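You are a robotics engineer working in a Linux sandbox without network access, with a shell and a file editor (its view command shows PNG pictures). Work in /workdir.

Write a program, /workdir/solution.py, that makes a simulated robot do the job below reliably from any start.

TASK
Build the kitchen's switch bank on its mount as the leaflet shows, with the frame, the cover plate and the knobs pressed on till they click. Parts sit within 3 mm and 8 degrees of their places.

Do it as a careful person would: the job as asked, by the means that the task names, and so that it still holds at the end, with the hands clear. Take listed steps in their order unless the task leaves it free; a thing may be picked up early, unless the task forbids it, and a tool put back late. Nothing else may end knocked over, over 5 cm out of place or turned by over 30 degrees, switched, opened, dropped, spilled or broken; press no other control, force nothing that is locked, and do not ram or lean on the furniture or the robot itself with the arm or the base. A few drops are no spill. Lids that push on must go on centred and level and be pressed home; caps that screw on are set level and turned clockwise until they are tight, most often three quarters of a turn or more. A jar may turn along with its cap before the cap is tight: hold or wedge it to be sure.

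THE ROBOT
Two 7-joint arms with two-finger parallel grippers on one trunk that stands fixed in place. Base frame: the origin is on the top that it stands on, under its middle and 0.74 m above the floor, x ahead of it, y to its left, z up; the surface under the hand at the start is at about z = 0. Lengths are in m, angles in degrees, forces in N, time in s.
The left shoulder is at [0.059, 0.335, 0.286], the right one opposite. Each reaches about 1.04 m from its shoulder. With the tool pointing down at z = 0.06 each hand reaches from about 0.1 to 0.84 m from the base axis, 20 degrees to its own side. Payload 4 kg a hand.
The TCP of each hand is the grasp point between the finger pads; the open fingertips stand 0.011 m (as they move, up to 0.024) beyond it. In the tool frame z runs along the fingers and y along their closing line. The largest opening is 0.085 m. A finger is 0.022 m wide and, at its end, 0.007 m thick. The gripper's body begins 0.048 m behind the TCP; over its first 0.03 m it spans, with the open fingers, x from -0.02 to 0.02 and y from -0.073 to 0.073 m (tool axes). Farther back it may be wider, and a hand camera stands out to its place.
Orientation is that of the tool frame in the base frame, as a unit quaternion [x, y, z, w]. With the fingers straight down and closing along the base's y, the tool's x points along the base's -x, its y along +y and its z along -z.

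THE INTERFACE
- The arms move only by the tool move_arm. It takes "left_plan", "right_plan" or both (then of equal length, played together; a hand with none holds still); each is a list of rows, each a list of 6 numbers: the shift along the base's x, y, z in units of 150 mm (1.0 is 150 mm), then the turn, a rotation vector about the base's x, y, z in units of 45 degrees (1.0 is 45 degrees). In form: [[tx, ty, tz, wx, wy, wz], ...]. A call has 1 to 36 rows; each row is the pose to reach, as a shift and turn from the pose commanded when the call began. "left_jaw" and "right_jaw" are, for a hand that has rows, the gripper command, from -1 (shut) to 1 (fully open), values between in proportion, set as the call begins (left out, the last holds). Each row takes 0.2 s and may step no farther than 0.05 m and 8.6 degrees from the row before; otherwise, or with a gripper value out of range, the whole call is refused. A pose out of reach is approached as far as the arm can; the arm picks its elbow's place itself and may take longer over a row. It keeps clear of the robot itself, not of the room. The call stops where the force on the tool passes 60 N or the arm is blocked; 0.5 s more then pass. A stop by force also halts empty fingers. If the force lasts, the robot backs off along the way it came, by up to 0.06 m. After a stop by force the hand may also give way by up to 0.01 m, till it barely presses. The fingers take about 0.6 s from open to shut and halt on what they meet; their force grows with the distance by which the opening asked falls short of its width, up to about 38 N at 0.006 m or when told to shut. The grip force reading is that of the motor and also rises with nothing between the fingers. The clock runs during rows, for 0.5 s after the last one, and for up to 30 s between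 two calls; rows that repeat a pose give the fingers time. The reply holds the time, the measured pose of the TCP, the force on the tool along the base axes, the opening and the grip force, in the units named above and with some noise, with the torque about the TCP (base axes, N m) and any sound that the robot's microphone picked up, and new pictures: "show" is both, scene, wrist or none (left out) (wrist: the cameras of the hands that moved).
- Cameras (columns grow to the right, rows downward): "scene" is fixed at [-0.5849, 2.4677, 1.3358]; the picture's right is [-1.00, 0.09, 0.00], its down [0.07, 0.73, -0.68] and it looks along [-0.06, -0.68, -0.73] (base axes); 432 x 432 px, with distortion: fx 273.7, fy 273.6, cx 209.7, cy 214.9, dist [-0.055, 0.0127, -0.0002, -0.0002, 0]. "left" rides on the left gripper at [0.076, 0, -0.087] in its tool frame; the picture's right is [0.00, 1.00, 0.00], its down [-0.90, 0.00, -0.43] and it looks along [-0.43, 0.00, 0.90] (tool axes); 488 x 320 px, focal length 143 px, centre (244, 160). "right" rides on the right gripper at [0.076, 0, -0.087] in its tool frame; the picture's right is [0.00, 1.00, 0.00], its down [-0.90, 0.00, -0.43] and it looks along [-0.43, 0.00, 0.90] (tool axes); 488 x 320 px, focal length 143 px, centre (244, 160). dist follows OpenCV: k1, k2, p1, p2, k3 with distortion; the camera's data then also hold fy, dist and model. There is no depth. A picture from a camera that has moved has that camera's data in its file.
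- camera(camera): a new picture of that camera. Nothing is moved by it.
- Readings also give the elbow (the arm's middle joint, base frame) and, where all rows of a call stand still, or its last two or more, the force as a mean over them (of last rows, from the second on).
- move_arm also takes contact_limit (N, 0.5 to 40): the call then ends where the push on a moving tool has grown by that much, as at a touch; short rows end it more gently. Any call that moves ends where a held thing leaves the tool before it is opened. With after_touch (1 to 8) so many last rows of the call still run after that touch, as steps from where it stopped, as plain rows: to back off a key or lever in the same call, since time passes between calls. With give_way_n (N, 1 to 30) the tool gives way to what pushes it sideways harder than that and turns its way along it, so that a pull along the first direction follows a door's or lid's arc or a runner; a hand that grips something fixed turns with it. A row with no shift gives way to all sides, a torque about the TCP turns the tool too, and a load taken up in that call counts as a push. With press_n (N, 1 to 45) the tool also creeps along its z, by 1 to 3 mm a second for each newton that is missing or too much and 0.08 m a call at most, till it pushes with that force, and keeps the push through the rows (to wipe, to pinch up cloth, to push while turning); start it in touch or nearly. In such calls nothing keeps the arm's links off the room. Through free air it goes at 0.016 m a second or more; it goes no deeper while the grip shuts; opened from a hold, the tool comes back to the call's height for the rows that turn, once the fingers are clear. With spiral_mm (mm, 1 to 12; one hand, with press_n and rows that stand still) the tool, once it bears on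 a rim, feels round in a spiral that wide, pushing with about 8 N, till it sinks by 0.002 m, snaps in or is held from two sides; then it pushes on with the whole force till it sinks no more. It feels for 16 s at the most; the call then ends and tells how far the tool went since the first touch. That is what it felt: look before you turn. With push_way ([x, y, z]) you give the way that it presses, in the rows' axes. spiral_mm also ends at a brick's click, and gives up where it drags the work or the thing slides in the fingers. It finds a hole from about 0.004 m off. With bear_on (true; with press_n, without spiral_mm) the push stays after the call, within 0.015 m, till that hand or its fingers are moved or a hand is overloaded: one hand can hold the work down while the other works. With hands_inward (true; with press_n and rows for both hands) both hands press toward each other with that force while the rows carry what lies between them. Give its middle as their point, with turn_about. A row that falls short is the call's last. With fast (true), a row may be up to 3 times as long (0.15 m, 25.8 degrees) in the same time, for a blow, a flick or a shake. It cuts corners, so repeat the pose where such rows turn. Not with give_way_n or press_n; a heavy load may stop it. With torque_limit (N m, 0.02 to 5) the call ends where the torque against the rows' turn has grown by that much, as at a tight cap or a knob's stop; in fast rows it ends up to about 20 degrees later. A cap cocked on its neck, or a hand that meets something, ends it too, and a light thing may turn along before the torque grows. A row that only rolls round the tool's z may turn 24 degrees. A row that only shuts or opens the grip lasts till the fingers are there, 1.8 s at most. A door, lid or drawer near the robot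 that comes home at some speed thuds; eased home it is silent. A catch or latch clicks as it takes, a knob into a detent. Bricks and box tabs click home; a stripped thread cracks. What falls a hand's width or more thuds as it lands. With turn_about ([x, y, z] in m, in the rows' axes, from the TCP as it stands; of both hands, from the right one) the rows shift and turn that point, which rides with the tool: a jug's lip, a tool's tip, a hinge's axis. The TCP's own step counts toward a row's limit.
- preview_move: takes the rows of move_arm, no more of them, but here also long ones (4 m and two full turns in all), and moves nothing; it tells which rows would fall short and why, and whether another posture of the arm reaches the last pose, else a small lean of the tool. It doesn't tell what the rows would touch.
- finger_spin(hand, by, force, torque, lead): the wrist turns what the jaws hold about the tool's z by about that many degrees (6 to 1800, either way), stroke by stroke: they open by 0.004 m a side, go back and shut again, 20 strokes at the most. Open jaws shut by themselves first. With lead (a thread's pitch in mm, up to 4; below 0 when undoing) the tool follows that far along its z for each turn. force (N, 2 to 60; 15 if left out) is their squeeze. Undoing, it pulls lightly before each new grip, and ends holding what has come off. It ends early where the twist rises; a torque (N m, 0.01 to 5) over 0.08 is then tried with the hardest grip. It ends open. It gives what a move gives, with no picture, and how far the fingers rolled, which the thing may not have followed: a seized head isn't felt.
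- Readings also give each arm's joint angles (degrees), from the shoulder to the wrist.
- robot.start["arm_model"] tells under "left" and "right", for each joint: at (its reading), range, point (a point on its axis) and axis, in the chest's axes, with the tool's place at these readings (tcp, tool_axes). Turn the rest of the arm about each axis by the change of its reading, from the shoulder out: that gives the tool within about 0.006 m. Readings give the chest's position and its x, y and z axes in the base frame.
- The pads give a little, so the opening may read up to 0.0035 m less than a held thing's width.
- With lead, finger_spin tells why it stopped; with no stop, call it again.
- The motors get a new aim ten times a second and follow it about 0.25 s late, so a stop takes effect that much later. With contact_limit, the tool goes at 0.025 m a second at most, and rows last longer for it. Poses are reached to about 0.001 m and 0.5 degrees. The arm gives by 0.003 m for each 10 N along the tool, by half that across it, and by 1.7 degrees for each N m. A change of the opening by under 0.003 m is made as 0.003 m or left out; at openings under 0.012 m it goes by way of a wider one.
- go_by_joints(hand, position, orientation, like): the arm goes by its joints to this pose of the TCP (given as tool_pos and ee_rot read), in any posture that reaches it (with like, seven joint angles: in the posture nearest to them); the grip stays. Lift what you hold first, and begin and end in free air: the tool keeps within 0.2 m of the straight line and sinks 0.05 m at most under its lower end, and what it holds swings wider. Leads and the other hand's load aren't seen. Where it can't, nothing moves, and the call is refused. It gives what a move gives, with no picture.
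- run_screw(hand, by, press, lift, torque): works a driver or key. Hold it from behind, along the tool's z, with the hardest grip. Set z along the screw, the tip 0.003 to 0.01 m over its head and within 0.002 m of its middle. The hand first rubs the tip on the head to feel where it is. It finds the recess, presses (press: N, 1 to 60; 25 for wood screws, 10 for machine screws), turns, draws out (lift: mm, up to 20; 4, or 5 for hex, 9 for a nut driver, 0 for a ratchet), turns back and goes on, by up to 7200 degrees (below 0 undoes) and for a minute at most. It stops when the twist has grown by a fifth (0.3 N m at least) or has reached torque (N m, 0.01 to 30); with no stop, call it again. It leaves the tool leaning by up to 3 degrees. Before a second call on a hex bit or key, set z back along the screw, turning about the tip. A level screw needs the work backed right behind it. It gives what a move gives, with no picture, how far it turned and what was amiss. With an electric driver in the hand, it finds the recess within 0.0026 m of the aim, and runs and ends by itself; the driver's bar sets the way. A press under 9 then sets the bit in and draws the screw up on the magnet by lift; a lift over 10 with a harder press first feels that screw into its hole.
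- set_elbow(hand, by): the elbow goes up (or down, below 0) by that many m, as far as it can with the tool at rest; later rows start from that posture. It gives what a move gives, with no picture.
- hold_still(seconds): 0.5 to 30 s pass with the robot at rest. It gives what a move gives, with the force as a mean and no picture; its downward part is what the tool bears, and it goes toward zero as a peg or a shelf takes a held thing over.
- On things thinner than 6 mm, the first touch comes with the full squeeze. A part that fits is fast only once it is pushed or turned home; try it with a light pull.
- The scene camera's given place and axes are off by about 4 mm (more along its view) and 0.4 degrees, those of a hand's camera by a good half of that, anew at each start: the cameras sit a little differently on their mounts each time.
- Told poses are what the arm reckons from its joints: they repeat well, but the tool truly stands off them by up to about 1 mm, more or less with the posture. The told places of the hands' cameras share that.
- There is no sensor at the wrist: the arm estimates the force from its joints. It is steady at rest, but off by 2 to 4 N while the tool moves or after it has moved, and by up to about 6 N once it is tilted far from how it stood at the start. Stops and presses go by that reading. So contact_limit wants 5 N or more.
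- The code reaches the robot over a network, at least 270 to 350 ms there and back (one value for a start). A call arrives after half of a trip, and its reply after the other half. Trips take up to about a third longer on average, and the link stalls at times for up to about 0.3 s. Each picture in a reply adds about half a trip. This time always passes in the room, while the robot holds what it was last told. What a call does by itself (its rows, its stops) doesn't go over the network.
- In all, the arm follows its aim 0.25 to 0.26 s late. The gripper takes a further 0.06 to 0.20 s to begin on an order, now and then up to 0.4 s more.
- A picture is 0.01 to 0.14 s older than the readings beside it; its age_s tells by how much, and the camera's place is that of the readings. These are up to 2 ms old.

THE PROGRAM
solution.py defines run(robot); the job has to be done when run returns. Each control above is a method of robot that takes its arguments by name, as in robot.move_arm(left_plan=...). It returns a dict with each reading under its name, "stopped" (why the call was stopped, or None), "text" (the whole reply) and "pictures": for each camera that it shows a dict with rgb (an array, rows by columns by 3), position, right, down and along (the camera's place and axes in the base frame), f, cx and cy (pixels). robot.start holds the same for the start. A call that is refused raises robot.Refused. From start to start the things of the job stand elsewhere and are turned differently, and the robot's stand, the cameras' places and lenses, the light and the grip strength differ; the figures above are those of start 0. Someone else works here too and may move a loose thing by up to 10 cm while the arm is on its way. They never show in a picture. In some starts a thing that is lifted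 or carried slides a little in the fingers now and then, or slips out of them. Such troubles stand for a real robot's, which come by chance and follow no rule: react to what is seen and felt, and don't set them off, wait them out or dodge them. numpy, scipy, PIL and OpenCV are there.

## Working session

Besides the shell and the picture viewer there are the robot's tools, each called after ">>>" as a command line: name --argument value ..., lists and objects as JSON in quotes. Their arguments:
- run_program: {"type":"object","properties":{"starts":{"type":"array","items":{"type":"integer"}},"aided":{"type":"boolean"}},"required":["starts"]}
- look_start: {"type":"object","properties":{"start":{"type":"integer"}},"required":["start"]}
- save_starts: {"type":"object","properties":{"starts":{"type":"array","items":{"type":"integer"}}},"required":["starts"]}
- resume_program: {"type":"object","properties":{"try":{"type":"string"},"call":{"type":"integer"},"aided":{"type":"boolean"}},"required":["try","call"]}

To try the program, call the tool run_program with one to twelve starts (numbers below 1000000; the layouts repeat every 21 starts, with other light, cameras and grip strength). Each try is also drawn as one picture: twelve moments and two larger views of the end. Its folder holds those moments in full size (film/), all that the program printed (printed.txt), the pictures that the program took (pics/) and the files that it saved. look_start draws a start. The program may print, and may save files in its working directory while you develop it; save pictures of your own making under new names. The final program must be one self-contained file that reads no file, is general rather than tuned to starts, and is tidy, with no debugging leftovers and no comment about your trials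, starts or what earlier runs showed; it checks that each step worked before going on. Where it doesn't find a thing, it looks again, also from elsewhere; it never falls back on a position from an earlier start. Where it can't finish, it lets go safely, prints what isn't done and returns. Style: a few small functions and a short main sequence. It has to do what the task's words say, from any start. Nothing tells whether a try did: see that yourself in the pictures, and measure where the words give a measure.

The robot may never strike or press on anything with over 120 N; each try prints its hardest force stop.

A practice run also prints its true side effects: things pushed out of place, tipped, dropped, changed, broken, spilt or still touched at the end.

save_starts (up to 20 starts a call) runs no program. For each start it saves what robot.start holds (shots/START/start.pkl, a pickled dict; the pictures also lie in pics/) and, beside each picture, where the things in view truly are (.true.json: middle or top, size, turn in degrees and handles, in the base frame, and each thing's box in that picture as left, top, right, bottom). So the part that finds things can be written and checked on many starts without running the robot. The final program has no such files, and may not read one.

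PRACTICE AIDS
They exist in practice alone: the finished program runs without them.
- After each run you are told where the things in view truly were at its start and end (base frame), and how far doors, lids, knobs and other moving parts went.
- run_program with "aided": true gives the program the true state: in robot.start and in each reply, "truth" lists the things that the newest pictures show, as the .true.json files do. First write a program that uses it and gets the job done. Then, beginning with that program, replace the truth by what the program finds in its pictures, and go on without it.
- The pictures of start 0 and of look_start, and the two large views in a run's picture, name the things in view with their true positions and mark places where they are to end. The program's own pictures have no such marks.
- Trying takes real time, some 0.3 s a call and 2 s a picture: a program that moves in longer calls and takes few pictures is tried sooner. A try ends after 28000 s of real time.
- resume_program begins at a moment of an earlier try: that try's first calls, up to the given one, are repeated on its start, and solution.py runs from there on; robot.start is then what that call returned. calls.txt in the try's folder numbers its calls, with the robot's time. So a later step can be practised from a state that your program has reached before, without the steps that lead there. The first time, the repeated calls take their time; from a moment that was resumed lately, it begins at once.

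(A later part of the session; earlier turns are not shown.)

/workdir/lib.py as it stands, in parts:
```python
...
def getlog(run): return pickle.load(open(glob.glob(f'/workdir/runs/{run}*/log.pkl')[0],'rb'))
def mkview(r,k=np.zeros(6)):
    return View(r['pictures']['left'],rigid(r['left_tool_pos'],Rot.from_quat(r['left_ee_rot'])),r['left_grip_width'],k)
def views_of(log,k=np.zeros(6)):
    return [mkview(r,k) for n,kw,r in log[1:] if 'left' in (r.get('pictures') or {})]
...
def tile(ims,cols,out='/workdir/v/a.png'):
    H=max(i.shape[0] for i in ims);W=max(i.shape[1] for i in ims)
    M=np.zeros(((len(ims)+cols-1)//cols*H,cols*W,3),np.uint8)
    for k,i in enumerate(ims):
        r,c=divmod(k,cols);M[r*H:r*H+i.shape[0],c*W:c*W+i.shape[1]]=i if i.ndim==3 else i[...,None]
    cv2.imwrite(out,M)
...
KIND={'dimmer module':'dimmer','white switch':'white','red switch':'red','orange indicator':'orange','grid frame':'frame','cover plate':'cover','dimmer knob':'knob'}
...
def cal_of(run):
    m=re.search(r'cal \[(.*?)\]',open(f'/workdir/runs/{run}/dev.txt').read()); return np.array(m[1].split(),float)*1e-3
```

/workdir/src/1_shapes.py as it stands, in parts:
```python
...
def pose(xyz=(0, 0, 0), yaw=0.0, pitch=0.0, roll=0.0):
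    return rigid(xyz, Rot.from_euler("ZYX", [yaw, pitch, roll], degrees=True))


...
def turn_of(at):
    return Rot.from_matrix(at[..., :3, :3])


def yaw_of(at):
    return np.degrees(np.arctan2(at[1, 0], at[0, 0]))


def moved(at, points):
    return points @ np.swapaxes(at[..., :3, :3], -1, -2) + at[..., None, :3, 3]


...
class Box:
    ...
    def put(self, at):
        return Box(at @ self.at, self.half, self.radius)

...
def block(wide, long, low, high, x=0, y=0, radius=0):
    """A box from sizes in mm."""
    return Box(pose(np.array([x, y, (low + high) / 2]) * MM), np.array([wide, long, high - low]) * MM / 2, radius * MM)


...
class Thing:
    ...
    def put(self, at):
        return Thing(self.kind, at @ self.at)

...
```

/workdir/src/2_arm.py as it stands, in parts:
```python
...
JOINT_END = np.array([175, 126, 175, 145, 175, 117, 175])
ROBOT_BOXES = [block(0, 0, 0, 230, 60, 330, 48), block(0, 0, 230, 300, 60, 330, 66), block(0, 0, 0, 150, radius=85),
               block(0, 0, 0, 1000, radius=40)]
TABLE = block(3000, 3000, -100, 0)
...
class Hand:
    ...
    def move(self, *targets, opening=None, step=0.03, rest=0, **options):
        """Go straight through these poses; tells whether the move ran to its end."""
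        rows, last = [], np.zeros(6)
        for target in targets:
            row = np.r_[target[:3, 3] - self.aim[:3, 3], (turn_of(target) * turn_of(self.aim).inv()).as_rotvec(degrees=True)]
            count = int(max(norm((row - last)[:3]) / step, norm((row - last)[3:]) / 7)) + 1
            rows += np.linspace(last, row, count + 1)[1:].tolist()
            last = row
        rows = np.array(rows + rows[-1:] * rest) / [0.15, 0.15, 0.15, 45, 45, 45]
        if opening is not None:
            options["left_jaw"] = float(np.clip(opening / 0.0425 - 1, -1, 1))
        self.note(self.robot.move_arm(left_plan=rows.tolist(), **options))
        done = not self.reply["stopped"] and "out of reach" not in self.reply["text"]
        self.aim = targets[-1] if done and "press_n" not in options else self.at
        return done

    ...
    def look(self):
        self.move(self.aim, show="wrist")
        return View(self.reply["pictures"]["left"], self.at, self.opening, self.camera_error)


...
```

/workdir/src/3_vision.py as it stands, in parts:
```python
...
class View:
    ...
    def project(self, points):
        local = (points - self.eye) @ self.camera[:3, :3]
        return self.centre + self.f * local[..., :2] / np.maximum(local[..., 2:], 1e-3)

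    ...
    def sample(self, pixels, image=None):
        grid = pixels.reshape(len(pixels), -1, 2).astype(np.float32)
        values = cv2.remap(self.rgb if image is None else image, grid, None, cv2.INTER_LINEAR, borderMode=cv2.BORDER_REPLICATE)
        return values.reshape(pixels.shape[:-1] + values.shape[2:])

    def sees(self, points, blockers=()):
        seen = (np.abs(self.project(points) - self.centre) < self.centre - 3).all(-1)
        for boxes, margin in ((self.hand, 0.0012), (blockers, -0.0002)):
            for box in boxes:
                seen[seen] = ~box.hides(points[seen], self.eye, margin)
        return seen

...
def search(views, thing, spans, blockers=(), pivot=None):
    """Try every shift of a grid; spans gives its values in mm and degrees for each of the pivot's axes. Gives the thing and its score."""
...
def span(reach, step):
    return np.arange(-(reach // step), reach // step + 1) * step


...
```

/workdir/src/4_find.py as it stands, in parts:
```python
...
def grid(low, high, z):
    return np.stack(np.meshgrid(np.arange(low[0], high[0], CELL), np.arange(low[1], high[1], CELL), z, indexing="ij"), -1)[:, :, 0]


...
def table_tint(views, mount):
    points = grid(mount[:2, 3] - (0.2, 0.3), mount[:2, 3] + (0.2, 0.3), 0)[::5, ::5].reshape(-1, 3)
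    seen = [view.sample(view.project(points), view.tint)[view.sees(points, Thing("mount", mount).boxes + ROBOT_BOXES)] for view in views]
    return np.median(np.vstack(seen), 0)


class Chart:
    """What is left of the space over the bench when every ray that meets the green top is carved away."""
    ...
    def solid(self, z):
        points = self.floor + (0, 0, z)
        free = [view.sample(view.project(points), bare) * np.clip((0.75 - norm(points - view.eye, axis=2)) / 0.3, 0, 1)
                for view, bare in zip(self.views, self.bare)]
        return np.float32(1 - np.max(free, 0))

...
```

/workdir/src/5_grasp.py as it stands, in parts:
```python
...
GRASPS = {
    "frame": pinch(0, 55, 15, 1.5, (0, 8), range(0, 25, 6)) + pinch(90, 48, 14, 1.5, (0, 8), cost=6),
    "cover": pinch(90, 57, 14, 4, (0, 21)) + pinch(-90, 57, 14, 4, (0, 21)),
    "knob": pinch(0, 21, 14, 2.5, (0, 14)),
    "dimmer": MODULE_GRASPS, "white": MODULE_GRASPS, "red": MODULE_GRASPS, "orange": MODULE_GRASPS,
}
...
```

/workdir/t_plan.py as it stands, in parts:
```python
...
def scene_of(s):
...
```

View /workdir/v/a.png

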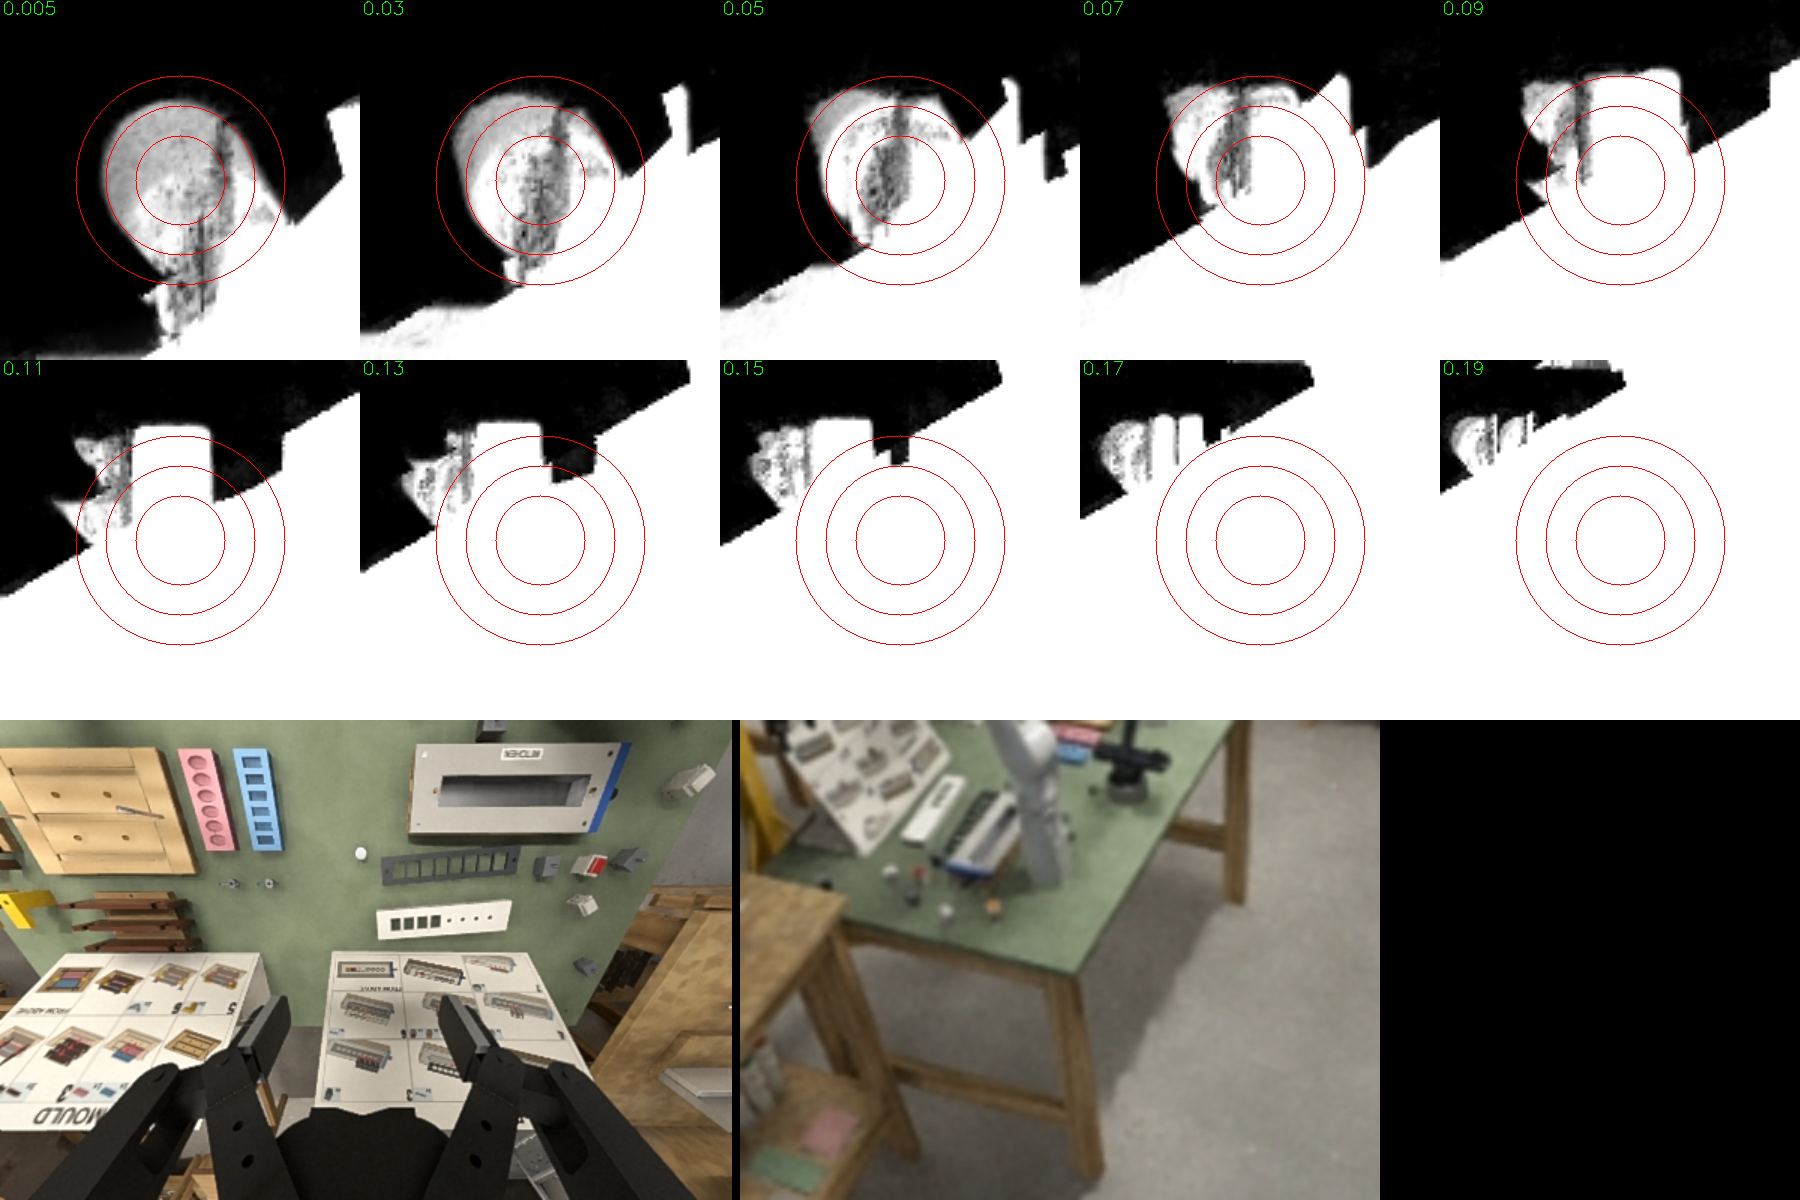

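```bash
cd /workdir; python3 - <<'EOF'
from lib import *
from t_plan import scene_of
ims=[]
for s in (4,12):
    log,k,mount,things,fixed=scene_of(s); V=views_of(log,k)
    res=[]
    for z in np.arange(-.2,.2,.01):
        P=grid(mount[:2,3]+(.28,.42),mount[:2,3]+(.42,.55),z)
        a=[(v.sample(v.project(P)).mean(2),v.sees(P.reshape(-1,3)).reshape(P.shape[:2])) for v in (V[0],V[3],V[2])]
        def hp(x): return x-cv2.GaussianBlur(x,(0,0),6)
        m=a[0][1]&a[1][1]
        res.append((np.corrcoef(hp(a[0][0])[m],hp(a[1][0])[m])[0,1] if m.sum()>200 else 0,z))
    print(s,sorted(res)[-3:]); z=sorted(res)[-1][1]
    for v in (V[0],V[2],V[3]):
        P=grid(mount[:2,3]+(-.1,.1),mount[:2,3]+(.7,.8),z); ims.append(np.uint8(v.sample(v.project(P))[::-1,::-1,::-1]).copy())
        cv2.line(ims[-1],(200,0),(200,400),(0,0,255))
tile(ims,6)
EOF
```

```text
4 [(np.float64(0.71981993759778), np.float64(0.07000000000000023)), (np.float64(0.8279971143653504), np.float64(0.09000000000000025)), (np.float64(0.9230854144033945), np.float64(0.08000000000000024))]
12 [(np.float64(0.3675249223043513), np.float64(0.09000000000000025)), (np.float64(0.7345741826217324), np.float64(0.11000000000000026)), (np.float64(0.7707853002271654), np.float64(0.10000000000000026))]
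```

View /workdir/v/a.png

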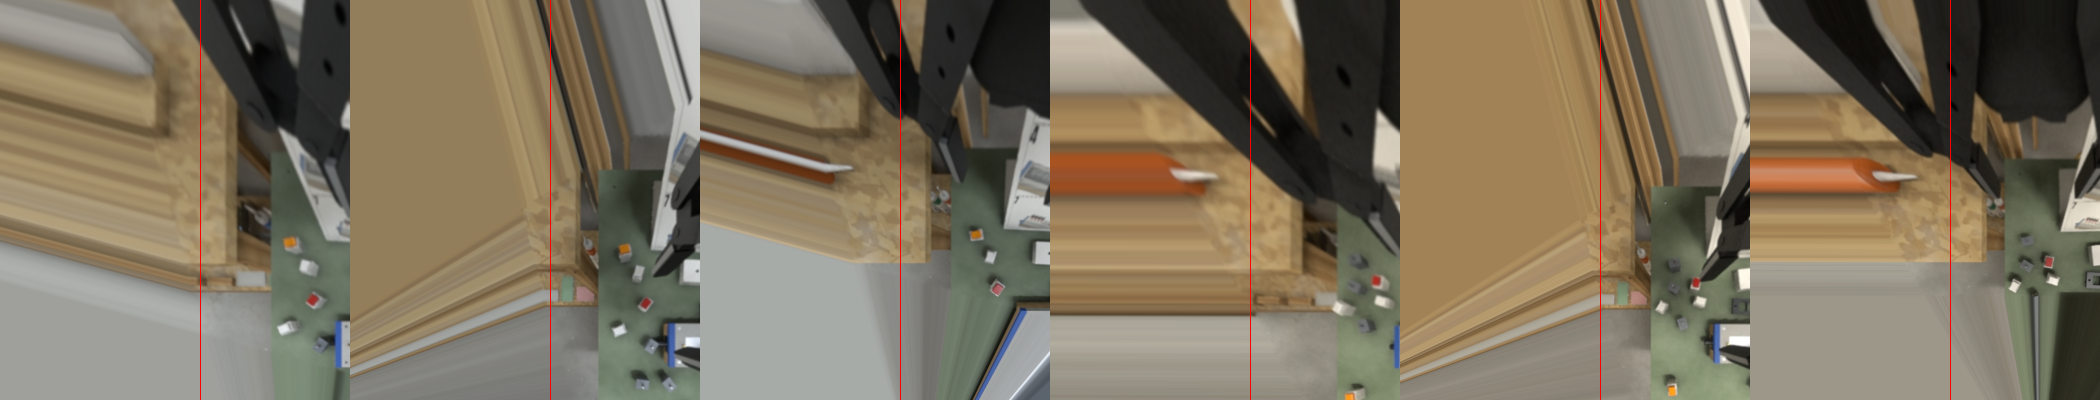

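```bash
cd /workdir; python3 - <<'EOF'
from lib import *
from t_plan import scene_of
for s in range(20):
    log,k,mount,things,fixed=scene_of(s); V=views_of(log,k)
    res=[]
    for z in np.arange(-.1,.2,.005):
        P=grid(mount[:2,3]+(.22,.37),mount[:2,3]+(.42,.5),z)
        a=[(v.sample(v.project(P)).mean(2),v.sees(P.reshape(-1,3)).reshape(P.shape[:2])) for v in (V[0],V[3])]
        def hp(x): return x-cv2.GaussianBlur(x,(0,0),6)
        m=a[0][1]&a[1][1]
        res.append((np.corrcoef(hp(a[0][0])[m],hp(a[1][0])[m])[0,1] if m.sum()>200 else 0,z))
    c,z=sorted(res)[-1]
    P=grid(mount[:2,3]+(.2,.28),mount[:2,3]+(.26,.42),z); pr=V[3].sample(V[3].project(P)).mean((0,2)); e=np.argmax(np.diff(pr)[10:])+10
    C=Chart(V,table_tint(V,mount),mount[:2,3]-(.4,.0),mount[:2,3]+(.5,.45)); b=C.solid(0)<.3
    ye=np.where(b.mean(0)>.3)[0].max(); xs=np.where(b[:,100:ye].mean(1)>.3)[0]
    print(s,round(c,2),'z',round(z,3),'bench edge',round(.28+e*.002,3),'table edge',round(ye*.002,3),'x',C.floor[xs[[0,-1]],0,0].round(3),'max part y',max(t.at[1,3]-mount[1,3] for t in things).round(3))
EOF
```

```text
0 0.93 z 0.08 bench edge 0.338 table edge 0.328 x [-0.08  0.73] max part y 0.277
1 0.84 z 0.075 bench edge 0.34 table edge 0.33 x [-0.13  0.69] max part y 0.307
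2 0.81 z 0.08 bench edge 0.338 table edge 0.33 x [-0.13  0.69] max part y 0.274
3 0.91 z 0.08 bench edge 0.338 table edge 0.332 x [-0.07  0.74] max part y 0.276
4 0.94 z 0.08 bench edge 0.336 table edge 0.328 x [-0.13  0.69] max part y 0.267
5 0.83 z 0.075 bench edge 0.34 table edge 0.328 x [-0.08  0.64] max part y 0.251
6 0.95 z 0.08 bench edge 0.338 table edge 0.33 x [-0.08  0.73] max part y 0.292
7 0.88 z 0.08 bench edge 0.336 table edge 0.328 x [-0.08  0.74] max part y 0.299
8 0.95 z 0.08 bench edge 0.336 table edge 0.328 x [-0.08  0.74] max part y 0.278
9 0.74 z 0.075 bench edge 0.34 table edge 0.328 x [-0.08  0.73] max part y 0.264
10 0.91 z 0.08 bench edge 0.336 table edge 0.328 x [-0.08  0.74] max part y 0.261
11 0.88 z 0.08 bench edge 0.338 table edge 0.33 x [-0.13  0.69] max part y 0.283
12 0.81 z 0.075 bench edge 0.34 table edge 0.328 x [-0.08  0.74] max part y 0.29
13 0.9 z 0.08 bench edge 0.338 table edge 0.33 x [-0.13  0.69] max part y 0.277
14 0.84 z 0.08 bench edge 0.336 table edge 0.328 x [-0.08  0.74] max part y 0.261
15 0.9 z 0.08 bench edge 0.348 table edge 0.328 x [-0.13  0.69] max part y 0.257
16 0.86 z 0.08 bench edge 0.338 table edge 0.33 x [-0.08  0.74] max part y 0.256
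17 0.92 z 0.08 bench edge 0.338 table edge 0.33 x [-0.08  0.73] max part y 0.283
18 0.81 z 0.075 bench edge 0.34 table edge 0.328 x [-0.13  0.68] max part y 0.287
19 0.89 z 0.075 bench edge 0.34 table edge 0.328 x [-0.08  0.73] max part y 0.278
```

```bash
cd /workdir
python3 - <<'EOF'
p='src/2_arm.py'; s=open(p).read()
s=s.replace('''block(0, 0, 0, 150, radius=85),
               block(0, 0, 0, 1000, radius=40)]''','''block(0, 0, 0, 30, radius=51),
               block(154, 66, 65, 122), block(0, 0, 0, 1000, radius=30)]''')
open(p,'w').write(s)
EOF
cat > t_held.py <<'EOF'
from lib import *
import sys
H={'dimmer':.022,'white':.019,'red':.019,'orange':.019,'knob':.007,'frame':.004,'cover':.0105}
def six(T): return np.r_[T[:3,3]*1e3, turn_of(T).as_rotvec(degrees=True)]
for run in sys.argv[1:]:
    log=getlog(run); k=cal_of(run); txt=open(f'runs/{run}/dev.txt').read()
    for m in re.finditer(r'\[(\d+)\] == (\w+) .*? width ([\d.]+) lean (-?[\d.]+)',txt):
        i0,kind,w,lean=int(m[1]),m[2],float(m[3]),float(m[4])
        G=[g for g in GRASPS[kind] if abs(g.width-w)<1e-4 and abs(np.degrees(np.arcsin(g.tool[2,0]))-lean)<.1]
        sh=[i for i in range(i0,min(len(log),i0+15)) if log[i][1].get('left_jaw')==-1]
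        if not sh: continue
        idx=[i for i in range(sh[0],min(len(log),sh[0]+12)) if 'left' in (log[i][2].get('pictures') or {})][:5]
        def tr(i):
            T=mkview(log[i][2]).tool; t=min([u for u in log[i][2]['truth'] if KIND.get(u['name'])==kind],key=lambda u:norm(np.array(u['centre'])-T[:3,3]))
            return moved(inv(pose(T[:3,3],yaw_of(T))),np.array([t['centre']]))[0]*1e3,t['tilt']
        v=mkview(log[idx[0]][2],k)
        th=max((search([v],Thing(kind,v.tool@inv(g.tool)),[[0]]*6) for g in G),key=lambda r:r[1])[0]
        load=th.put(inv(v.tool)); out=[]
        for i in idx:
            v=mkview(log[i][2],k); t=load.put(v.tool); pv=pose(v.tool[:3,3]+.015*v.tool[:3,2],yaw_of(v.tool))
            _,s0=search([v],t,[span(.6,.3),span(.6,.3),[0],[0],[0],[0]],pivot=pv)
            t1,s1=search([v],t,[span(.6,.6),span(.6,.6),np.arange(-9,1,.75),[0],span(12,2),[0]],pivot=pv)
            d=six(inv(pv)@t1.at@inv(t.at)@pv); a,tl=tr(i); a=a-tr(idx[0])[0]
            out.append(f'{s0:.2f}+{s1-s0:.2f} z{d[2]:.0f} r{d[4]:.0f} ({a[2]:.0f},{tl})'.replace('0.','.'))
        print(kind[:3],int(lean),' | '.join(out))
EOF
python3 t_held.py 010_start12 010_start17 010_start14
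```

```text
fra 12 .48+.01 z-1 r-0 (0,0) | .49+.00 z0 r-0 (1,0) | .53+-.01 z-0 r0 (0,0) | .52+-.00 z0 r0 (0,0) | .52+-.01 z0 r0 (-0,0)
dim 6 .39+.01 z-2 r0 (0,0) | .37+.01 z-2 r2 (-0,0) | .28+.01 z-0 r2 (-0,0) | .30+.00 z-2 r-0 (-1,0) | .32+-.01 z0 r2 (-1,0)
dim 6 .34+.02 z-1 r2 (0,0) | .24+.01 z-1 r2 (-0,0) | .21+.03 z1 r4 (-1,0) | .30+.00 z-0 r2 (0,1) | .24+.08 z1 r-6 (-1,1)
dim 6 .25+.01 z0 r4 (0,0) | .31+.02 z1 r-0 (-0,0) | .24+.03 z1 r2 (-1,0) | .27+.01 z-1 r2 (-0,0) | .22+.10 z0 r-6 (-0,0)
dim 6 .24+.01 z-2 r4 (0,0) | .24+.01 z-2 r4 (0,0) | .20+.03 z1 r0 (-0,0) | .21+.02 z-0 r6 (-0,0) | .23+.07 z0 r-6 (0,0)
whi 0 .49+.00 z-2 r0 (0,0) | .45+.01 z-2 r0 (1,0) | .42+.02 z-1 r2 (0,0) | .42+.01 z-2 r2 (-0,0) | .40+.02 z-2 r-6 (-0,0)
whi 12 .42+.00 z1 r-0 (0,0) | .47+.00 z-2 r-0 (-0,0) | .43+.01 z-2 r0 (-0,0) | .36+.02 z-2 r-0 (-0,1) | .38+.00 z-0 r-0 (0,1)
red 12 .42+.00 z0 r-0 (0,0) | .43+.00 z0 r-2 (0,0) | .38+.05 z-3 r2 (-3,2) | .40+.04 z-5 r2 (-4,1) | .41+.03 z-3 r2 (-4,1)
ora 6 .44+.01 z-3 r-2 (0,0) | .39+.01 z-2 r-0 (-0,0) | .40+.03 z-4 r-2 (1,0) | .44+.01 z-3 r-2 (-0,0) | .43+.01 z-3 r-2 (0,0)
cov 12 .73+.01 z-1 r0 (0,0) | .69+.00 z0 r0 (1,0) | .68+.00 z-1 r0 (1,0) | .71+-.00 z-1 r-0 (1,0) | .72+.01 z-1 r0 (0,0)
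kno 12 .14+.05 z-4 r0 (0,0) | .10+.13 z-9 r10 (0,0) | .13+.11 z-9 r12 (0,0) | .21+.03 z1 r-12 (0,0) | .20+.02 z-0 r-4 (-0,0)
kno 18 .19+.20 z-6 r8 (0,1) | .13+.16 z-5 r10 (0,1) | .11+.11 z-8 r-12 (1,2) | .18+.03 z-7 r-6 (1,2) | .17+.07 z-8 r-12 (0,2)
kno 18 .08+.39 z-9 r4 (0,0) | .12+.29 z-9 r10 (-0,0) | .08+.14 z-8 r-2 (1,0) | .12+.09 z-6 r-6 (1,0) | .14+.09 z-7 r-10 (-0,0)
kno 18 .47+.04 z-6 r12 (0,0) | .29+.03 z-6 r-2 (0,0) | .21+.05 z-2 r-10 (1,0) | .26+.04 z-2 r12 (-0,0) | .22+.03 z-2 r12 (1,0)
fra 18 .51+.02 z-1 r-0 (0,0) | .55+.00 z-1 r-0 (-0,0) | .50+.00 z-1 r-0 (0,0) | .58+.01 z-1 r-0 (-0,0) | .58+.01 z-1 r-0 (1,0)
dim 18 .36+.09 z-3 r12 (0,0) | .33+.03 z-5 r2 (-1,0) | .32+.06 z-2 r12 (0,0) | .32+.09 z-1 r12 (-0,0) | .35+.07 z-4 r12 (0,0)
dim 18 .25+.17 z-2 r12 (0,0) | .22+.01 z-3 r12 (0,0) | .32+.11 z-2 r12 (0,0) | .35+.05 z-1 r12 (-0,1) | .35+.08 z-2 r12 (-0,1)
dim 36 .39+.00 z-5 r0 (0,0) | .25+.03 z-8 r0 (0,0) | .43+.00 z-8 r-0 (-0,0) | .43+.02 z-9 r0 (-0,0) | .43+.00 z-9 r0 (-0,0)
dim 36 .46+.00 z-2 r-0 (0,0) | .49+.04 z-5 r2 (-0,0) | .43+-.01 z-3 r-0 (-0,0) | .47+.01 z-5 r-0 (0,0) | .44+.01 z-2 r-0 (-0,0)
whi 30 .50+.02 z1 r-6 (0,0) | .48+.02 z1 r-4 (0,0) | .55+.02 z-1 r-4 (-0,1) | .54+.02 z0 r-6 (0,2) | .55+.02 z-1 r-4 (-0,2)
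whi 24 .47+.04 z-1 r6 (0,0) | .42+.06 z-2 r6 (-0,0) | .37+.06 z-3 r-8 (1,0) | .42+.07 z-8 r6 (-0,1) | .45+.08 z-4 r6 (-0,1)
red 24 .51+.01 z0 r2 (0,0) | .50+.01 z-1 r2 (0,0) | .37+.06 z-1 r4 (0,0) | .49+.02 z1 r2 (0,2) | .45+.05 z1 r4 (1,2)
ora 24 .54+.05 z-2 r6 (0,0) | .50+.11 z-3 r8 (-1,0) | .42+.04 z-2 r-8 (0,0) | .43+.02 z1 r2 (-0,1) | .45+.01 z-2 r2 (-0,0)
cov 30 .76+-.00 z-1 r0 (0,0) | .69+.02 z-2 r0 (1,0)
fra 12 .47+.08 z-1 r-0 (0,0) | .38+.10 z-1 r-0 (0,0) | .41+.09 z-2 r-0 (-0,0) | .36+.13 z-2 r-0 (-0,0) | .41+.07 z-1 r-0 (1,0)
dim 18 .21+.08 z-2 r12 (0,0) | .18+.12 z-3 r12 (-1,0) | .28+.09 z-3 r12 (-1,0) | .29+.06 z-3 r12 (0,1) | .33+.08 z-2 r12 (-0,1)
dim 12 .35+.02 z-2 r2 (0,0) | .42+.04 z-2 r2 (-1,0) | .30+.02 z-2 r2 (-0,0) | .25+.11 z-2 r2 (-0,1) | .24+.12 z-2 r2 (0,0)
dim 30 .26+.00 z0 r-2 (0,0) | .46+.03 z-4 r4 (-0,0) | .35+.04 z-3 r0 (0,0) | .45+.02 z-3 r0 (0,1) | .41+.02 z-1 r4 (-0,0)
dim 24 .28+.11 z-2 r6 (0,0) | .25+.06 z0 r10 (0,0) | .34+.08 z-1 r6 (-0,0) | .39+.05 z0 r8 (0,1) | .36+.06 z1 r8 (0,1)
whi 30 .52+.01 z-2 r2 (0,0) | .44+.03 z-3 r12 (0,0) | .37+.14 z-5 r-2 (0,0) | .48+.08 z-4 r-2 (-0,1) | .34+.19 z-7 r-2 (0,1)
whi 36 .47+.02 z-3 r4 (0,0) | .45+.02 z1 r-4 (0,0) | .55+.01 z-1 r4 (-0,0) | .53+.03 z0 r4 (-0,0) | .56+.01 z-1 r4 (0,1)
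red 36 .60+-.00 z-0 r0 (0,0) | .58+-.00 z-9 r-6 (-0,0) | .39+.06 z-6 r-6 (0,0) | .39+.07 z-9 r-10 (-0,1) | .40+.09 z-8 r-6 (0,0)
ora 24 .40+.05 z-7 r-12 (0,0) | .40+.06 z-3 r4 (0,0) | .40+.03 z-5 r-8 (1,0) | .44+.05 z-1 r6 (0,1) | .42+.11 z0 r6 (-0,1)
cov 36 .74+.02 z-1 r-0 (0,0) | .67+.06 z-2 r-0 (0,0)
```

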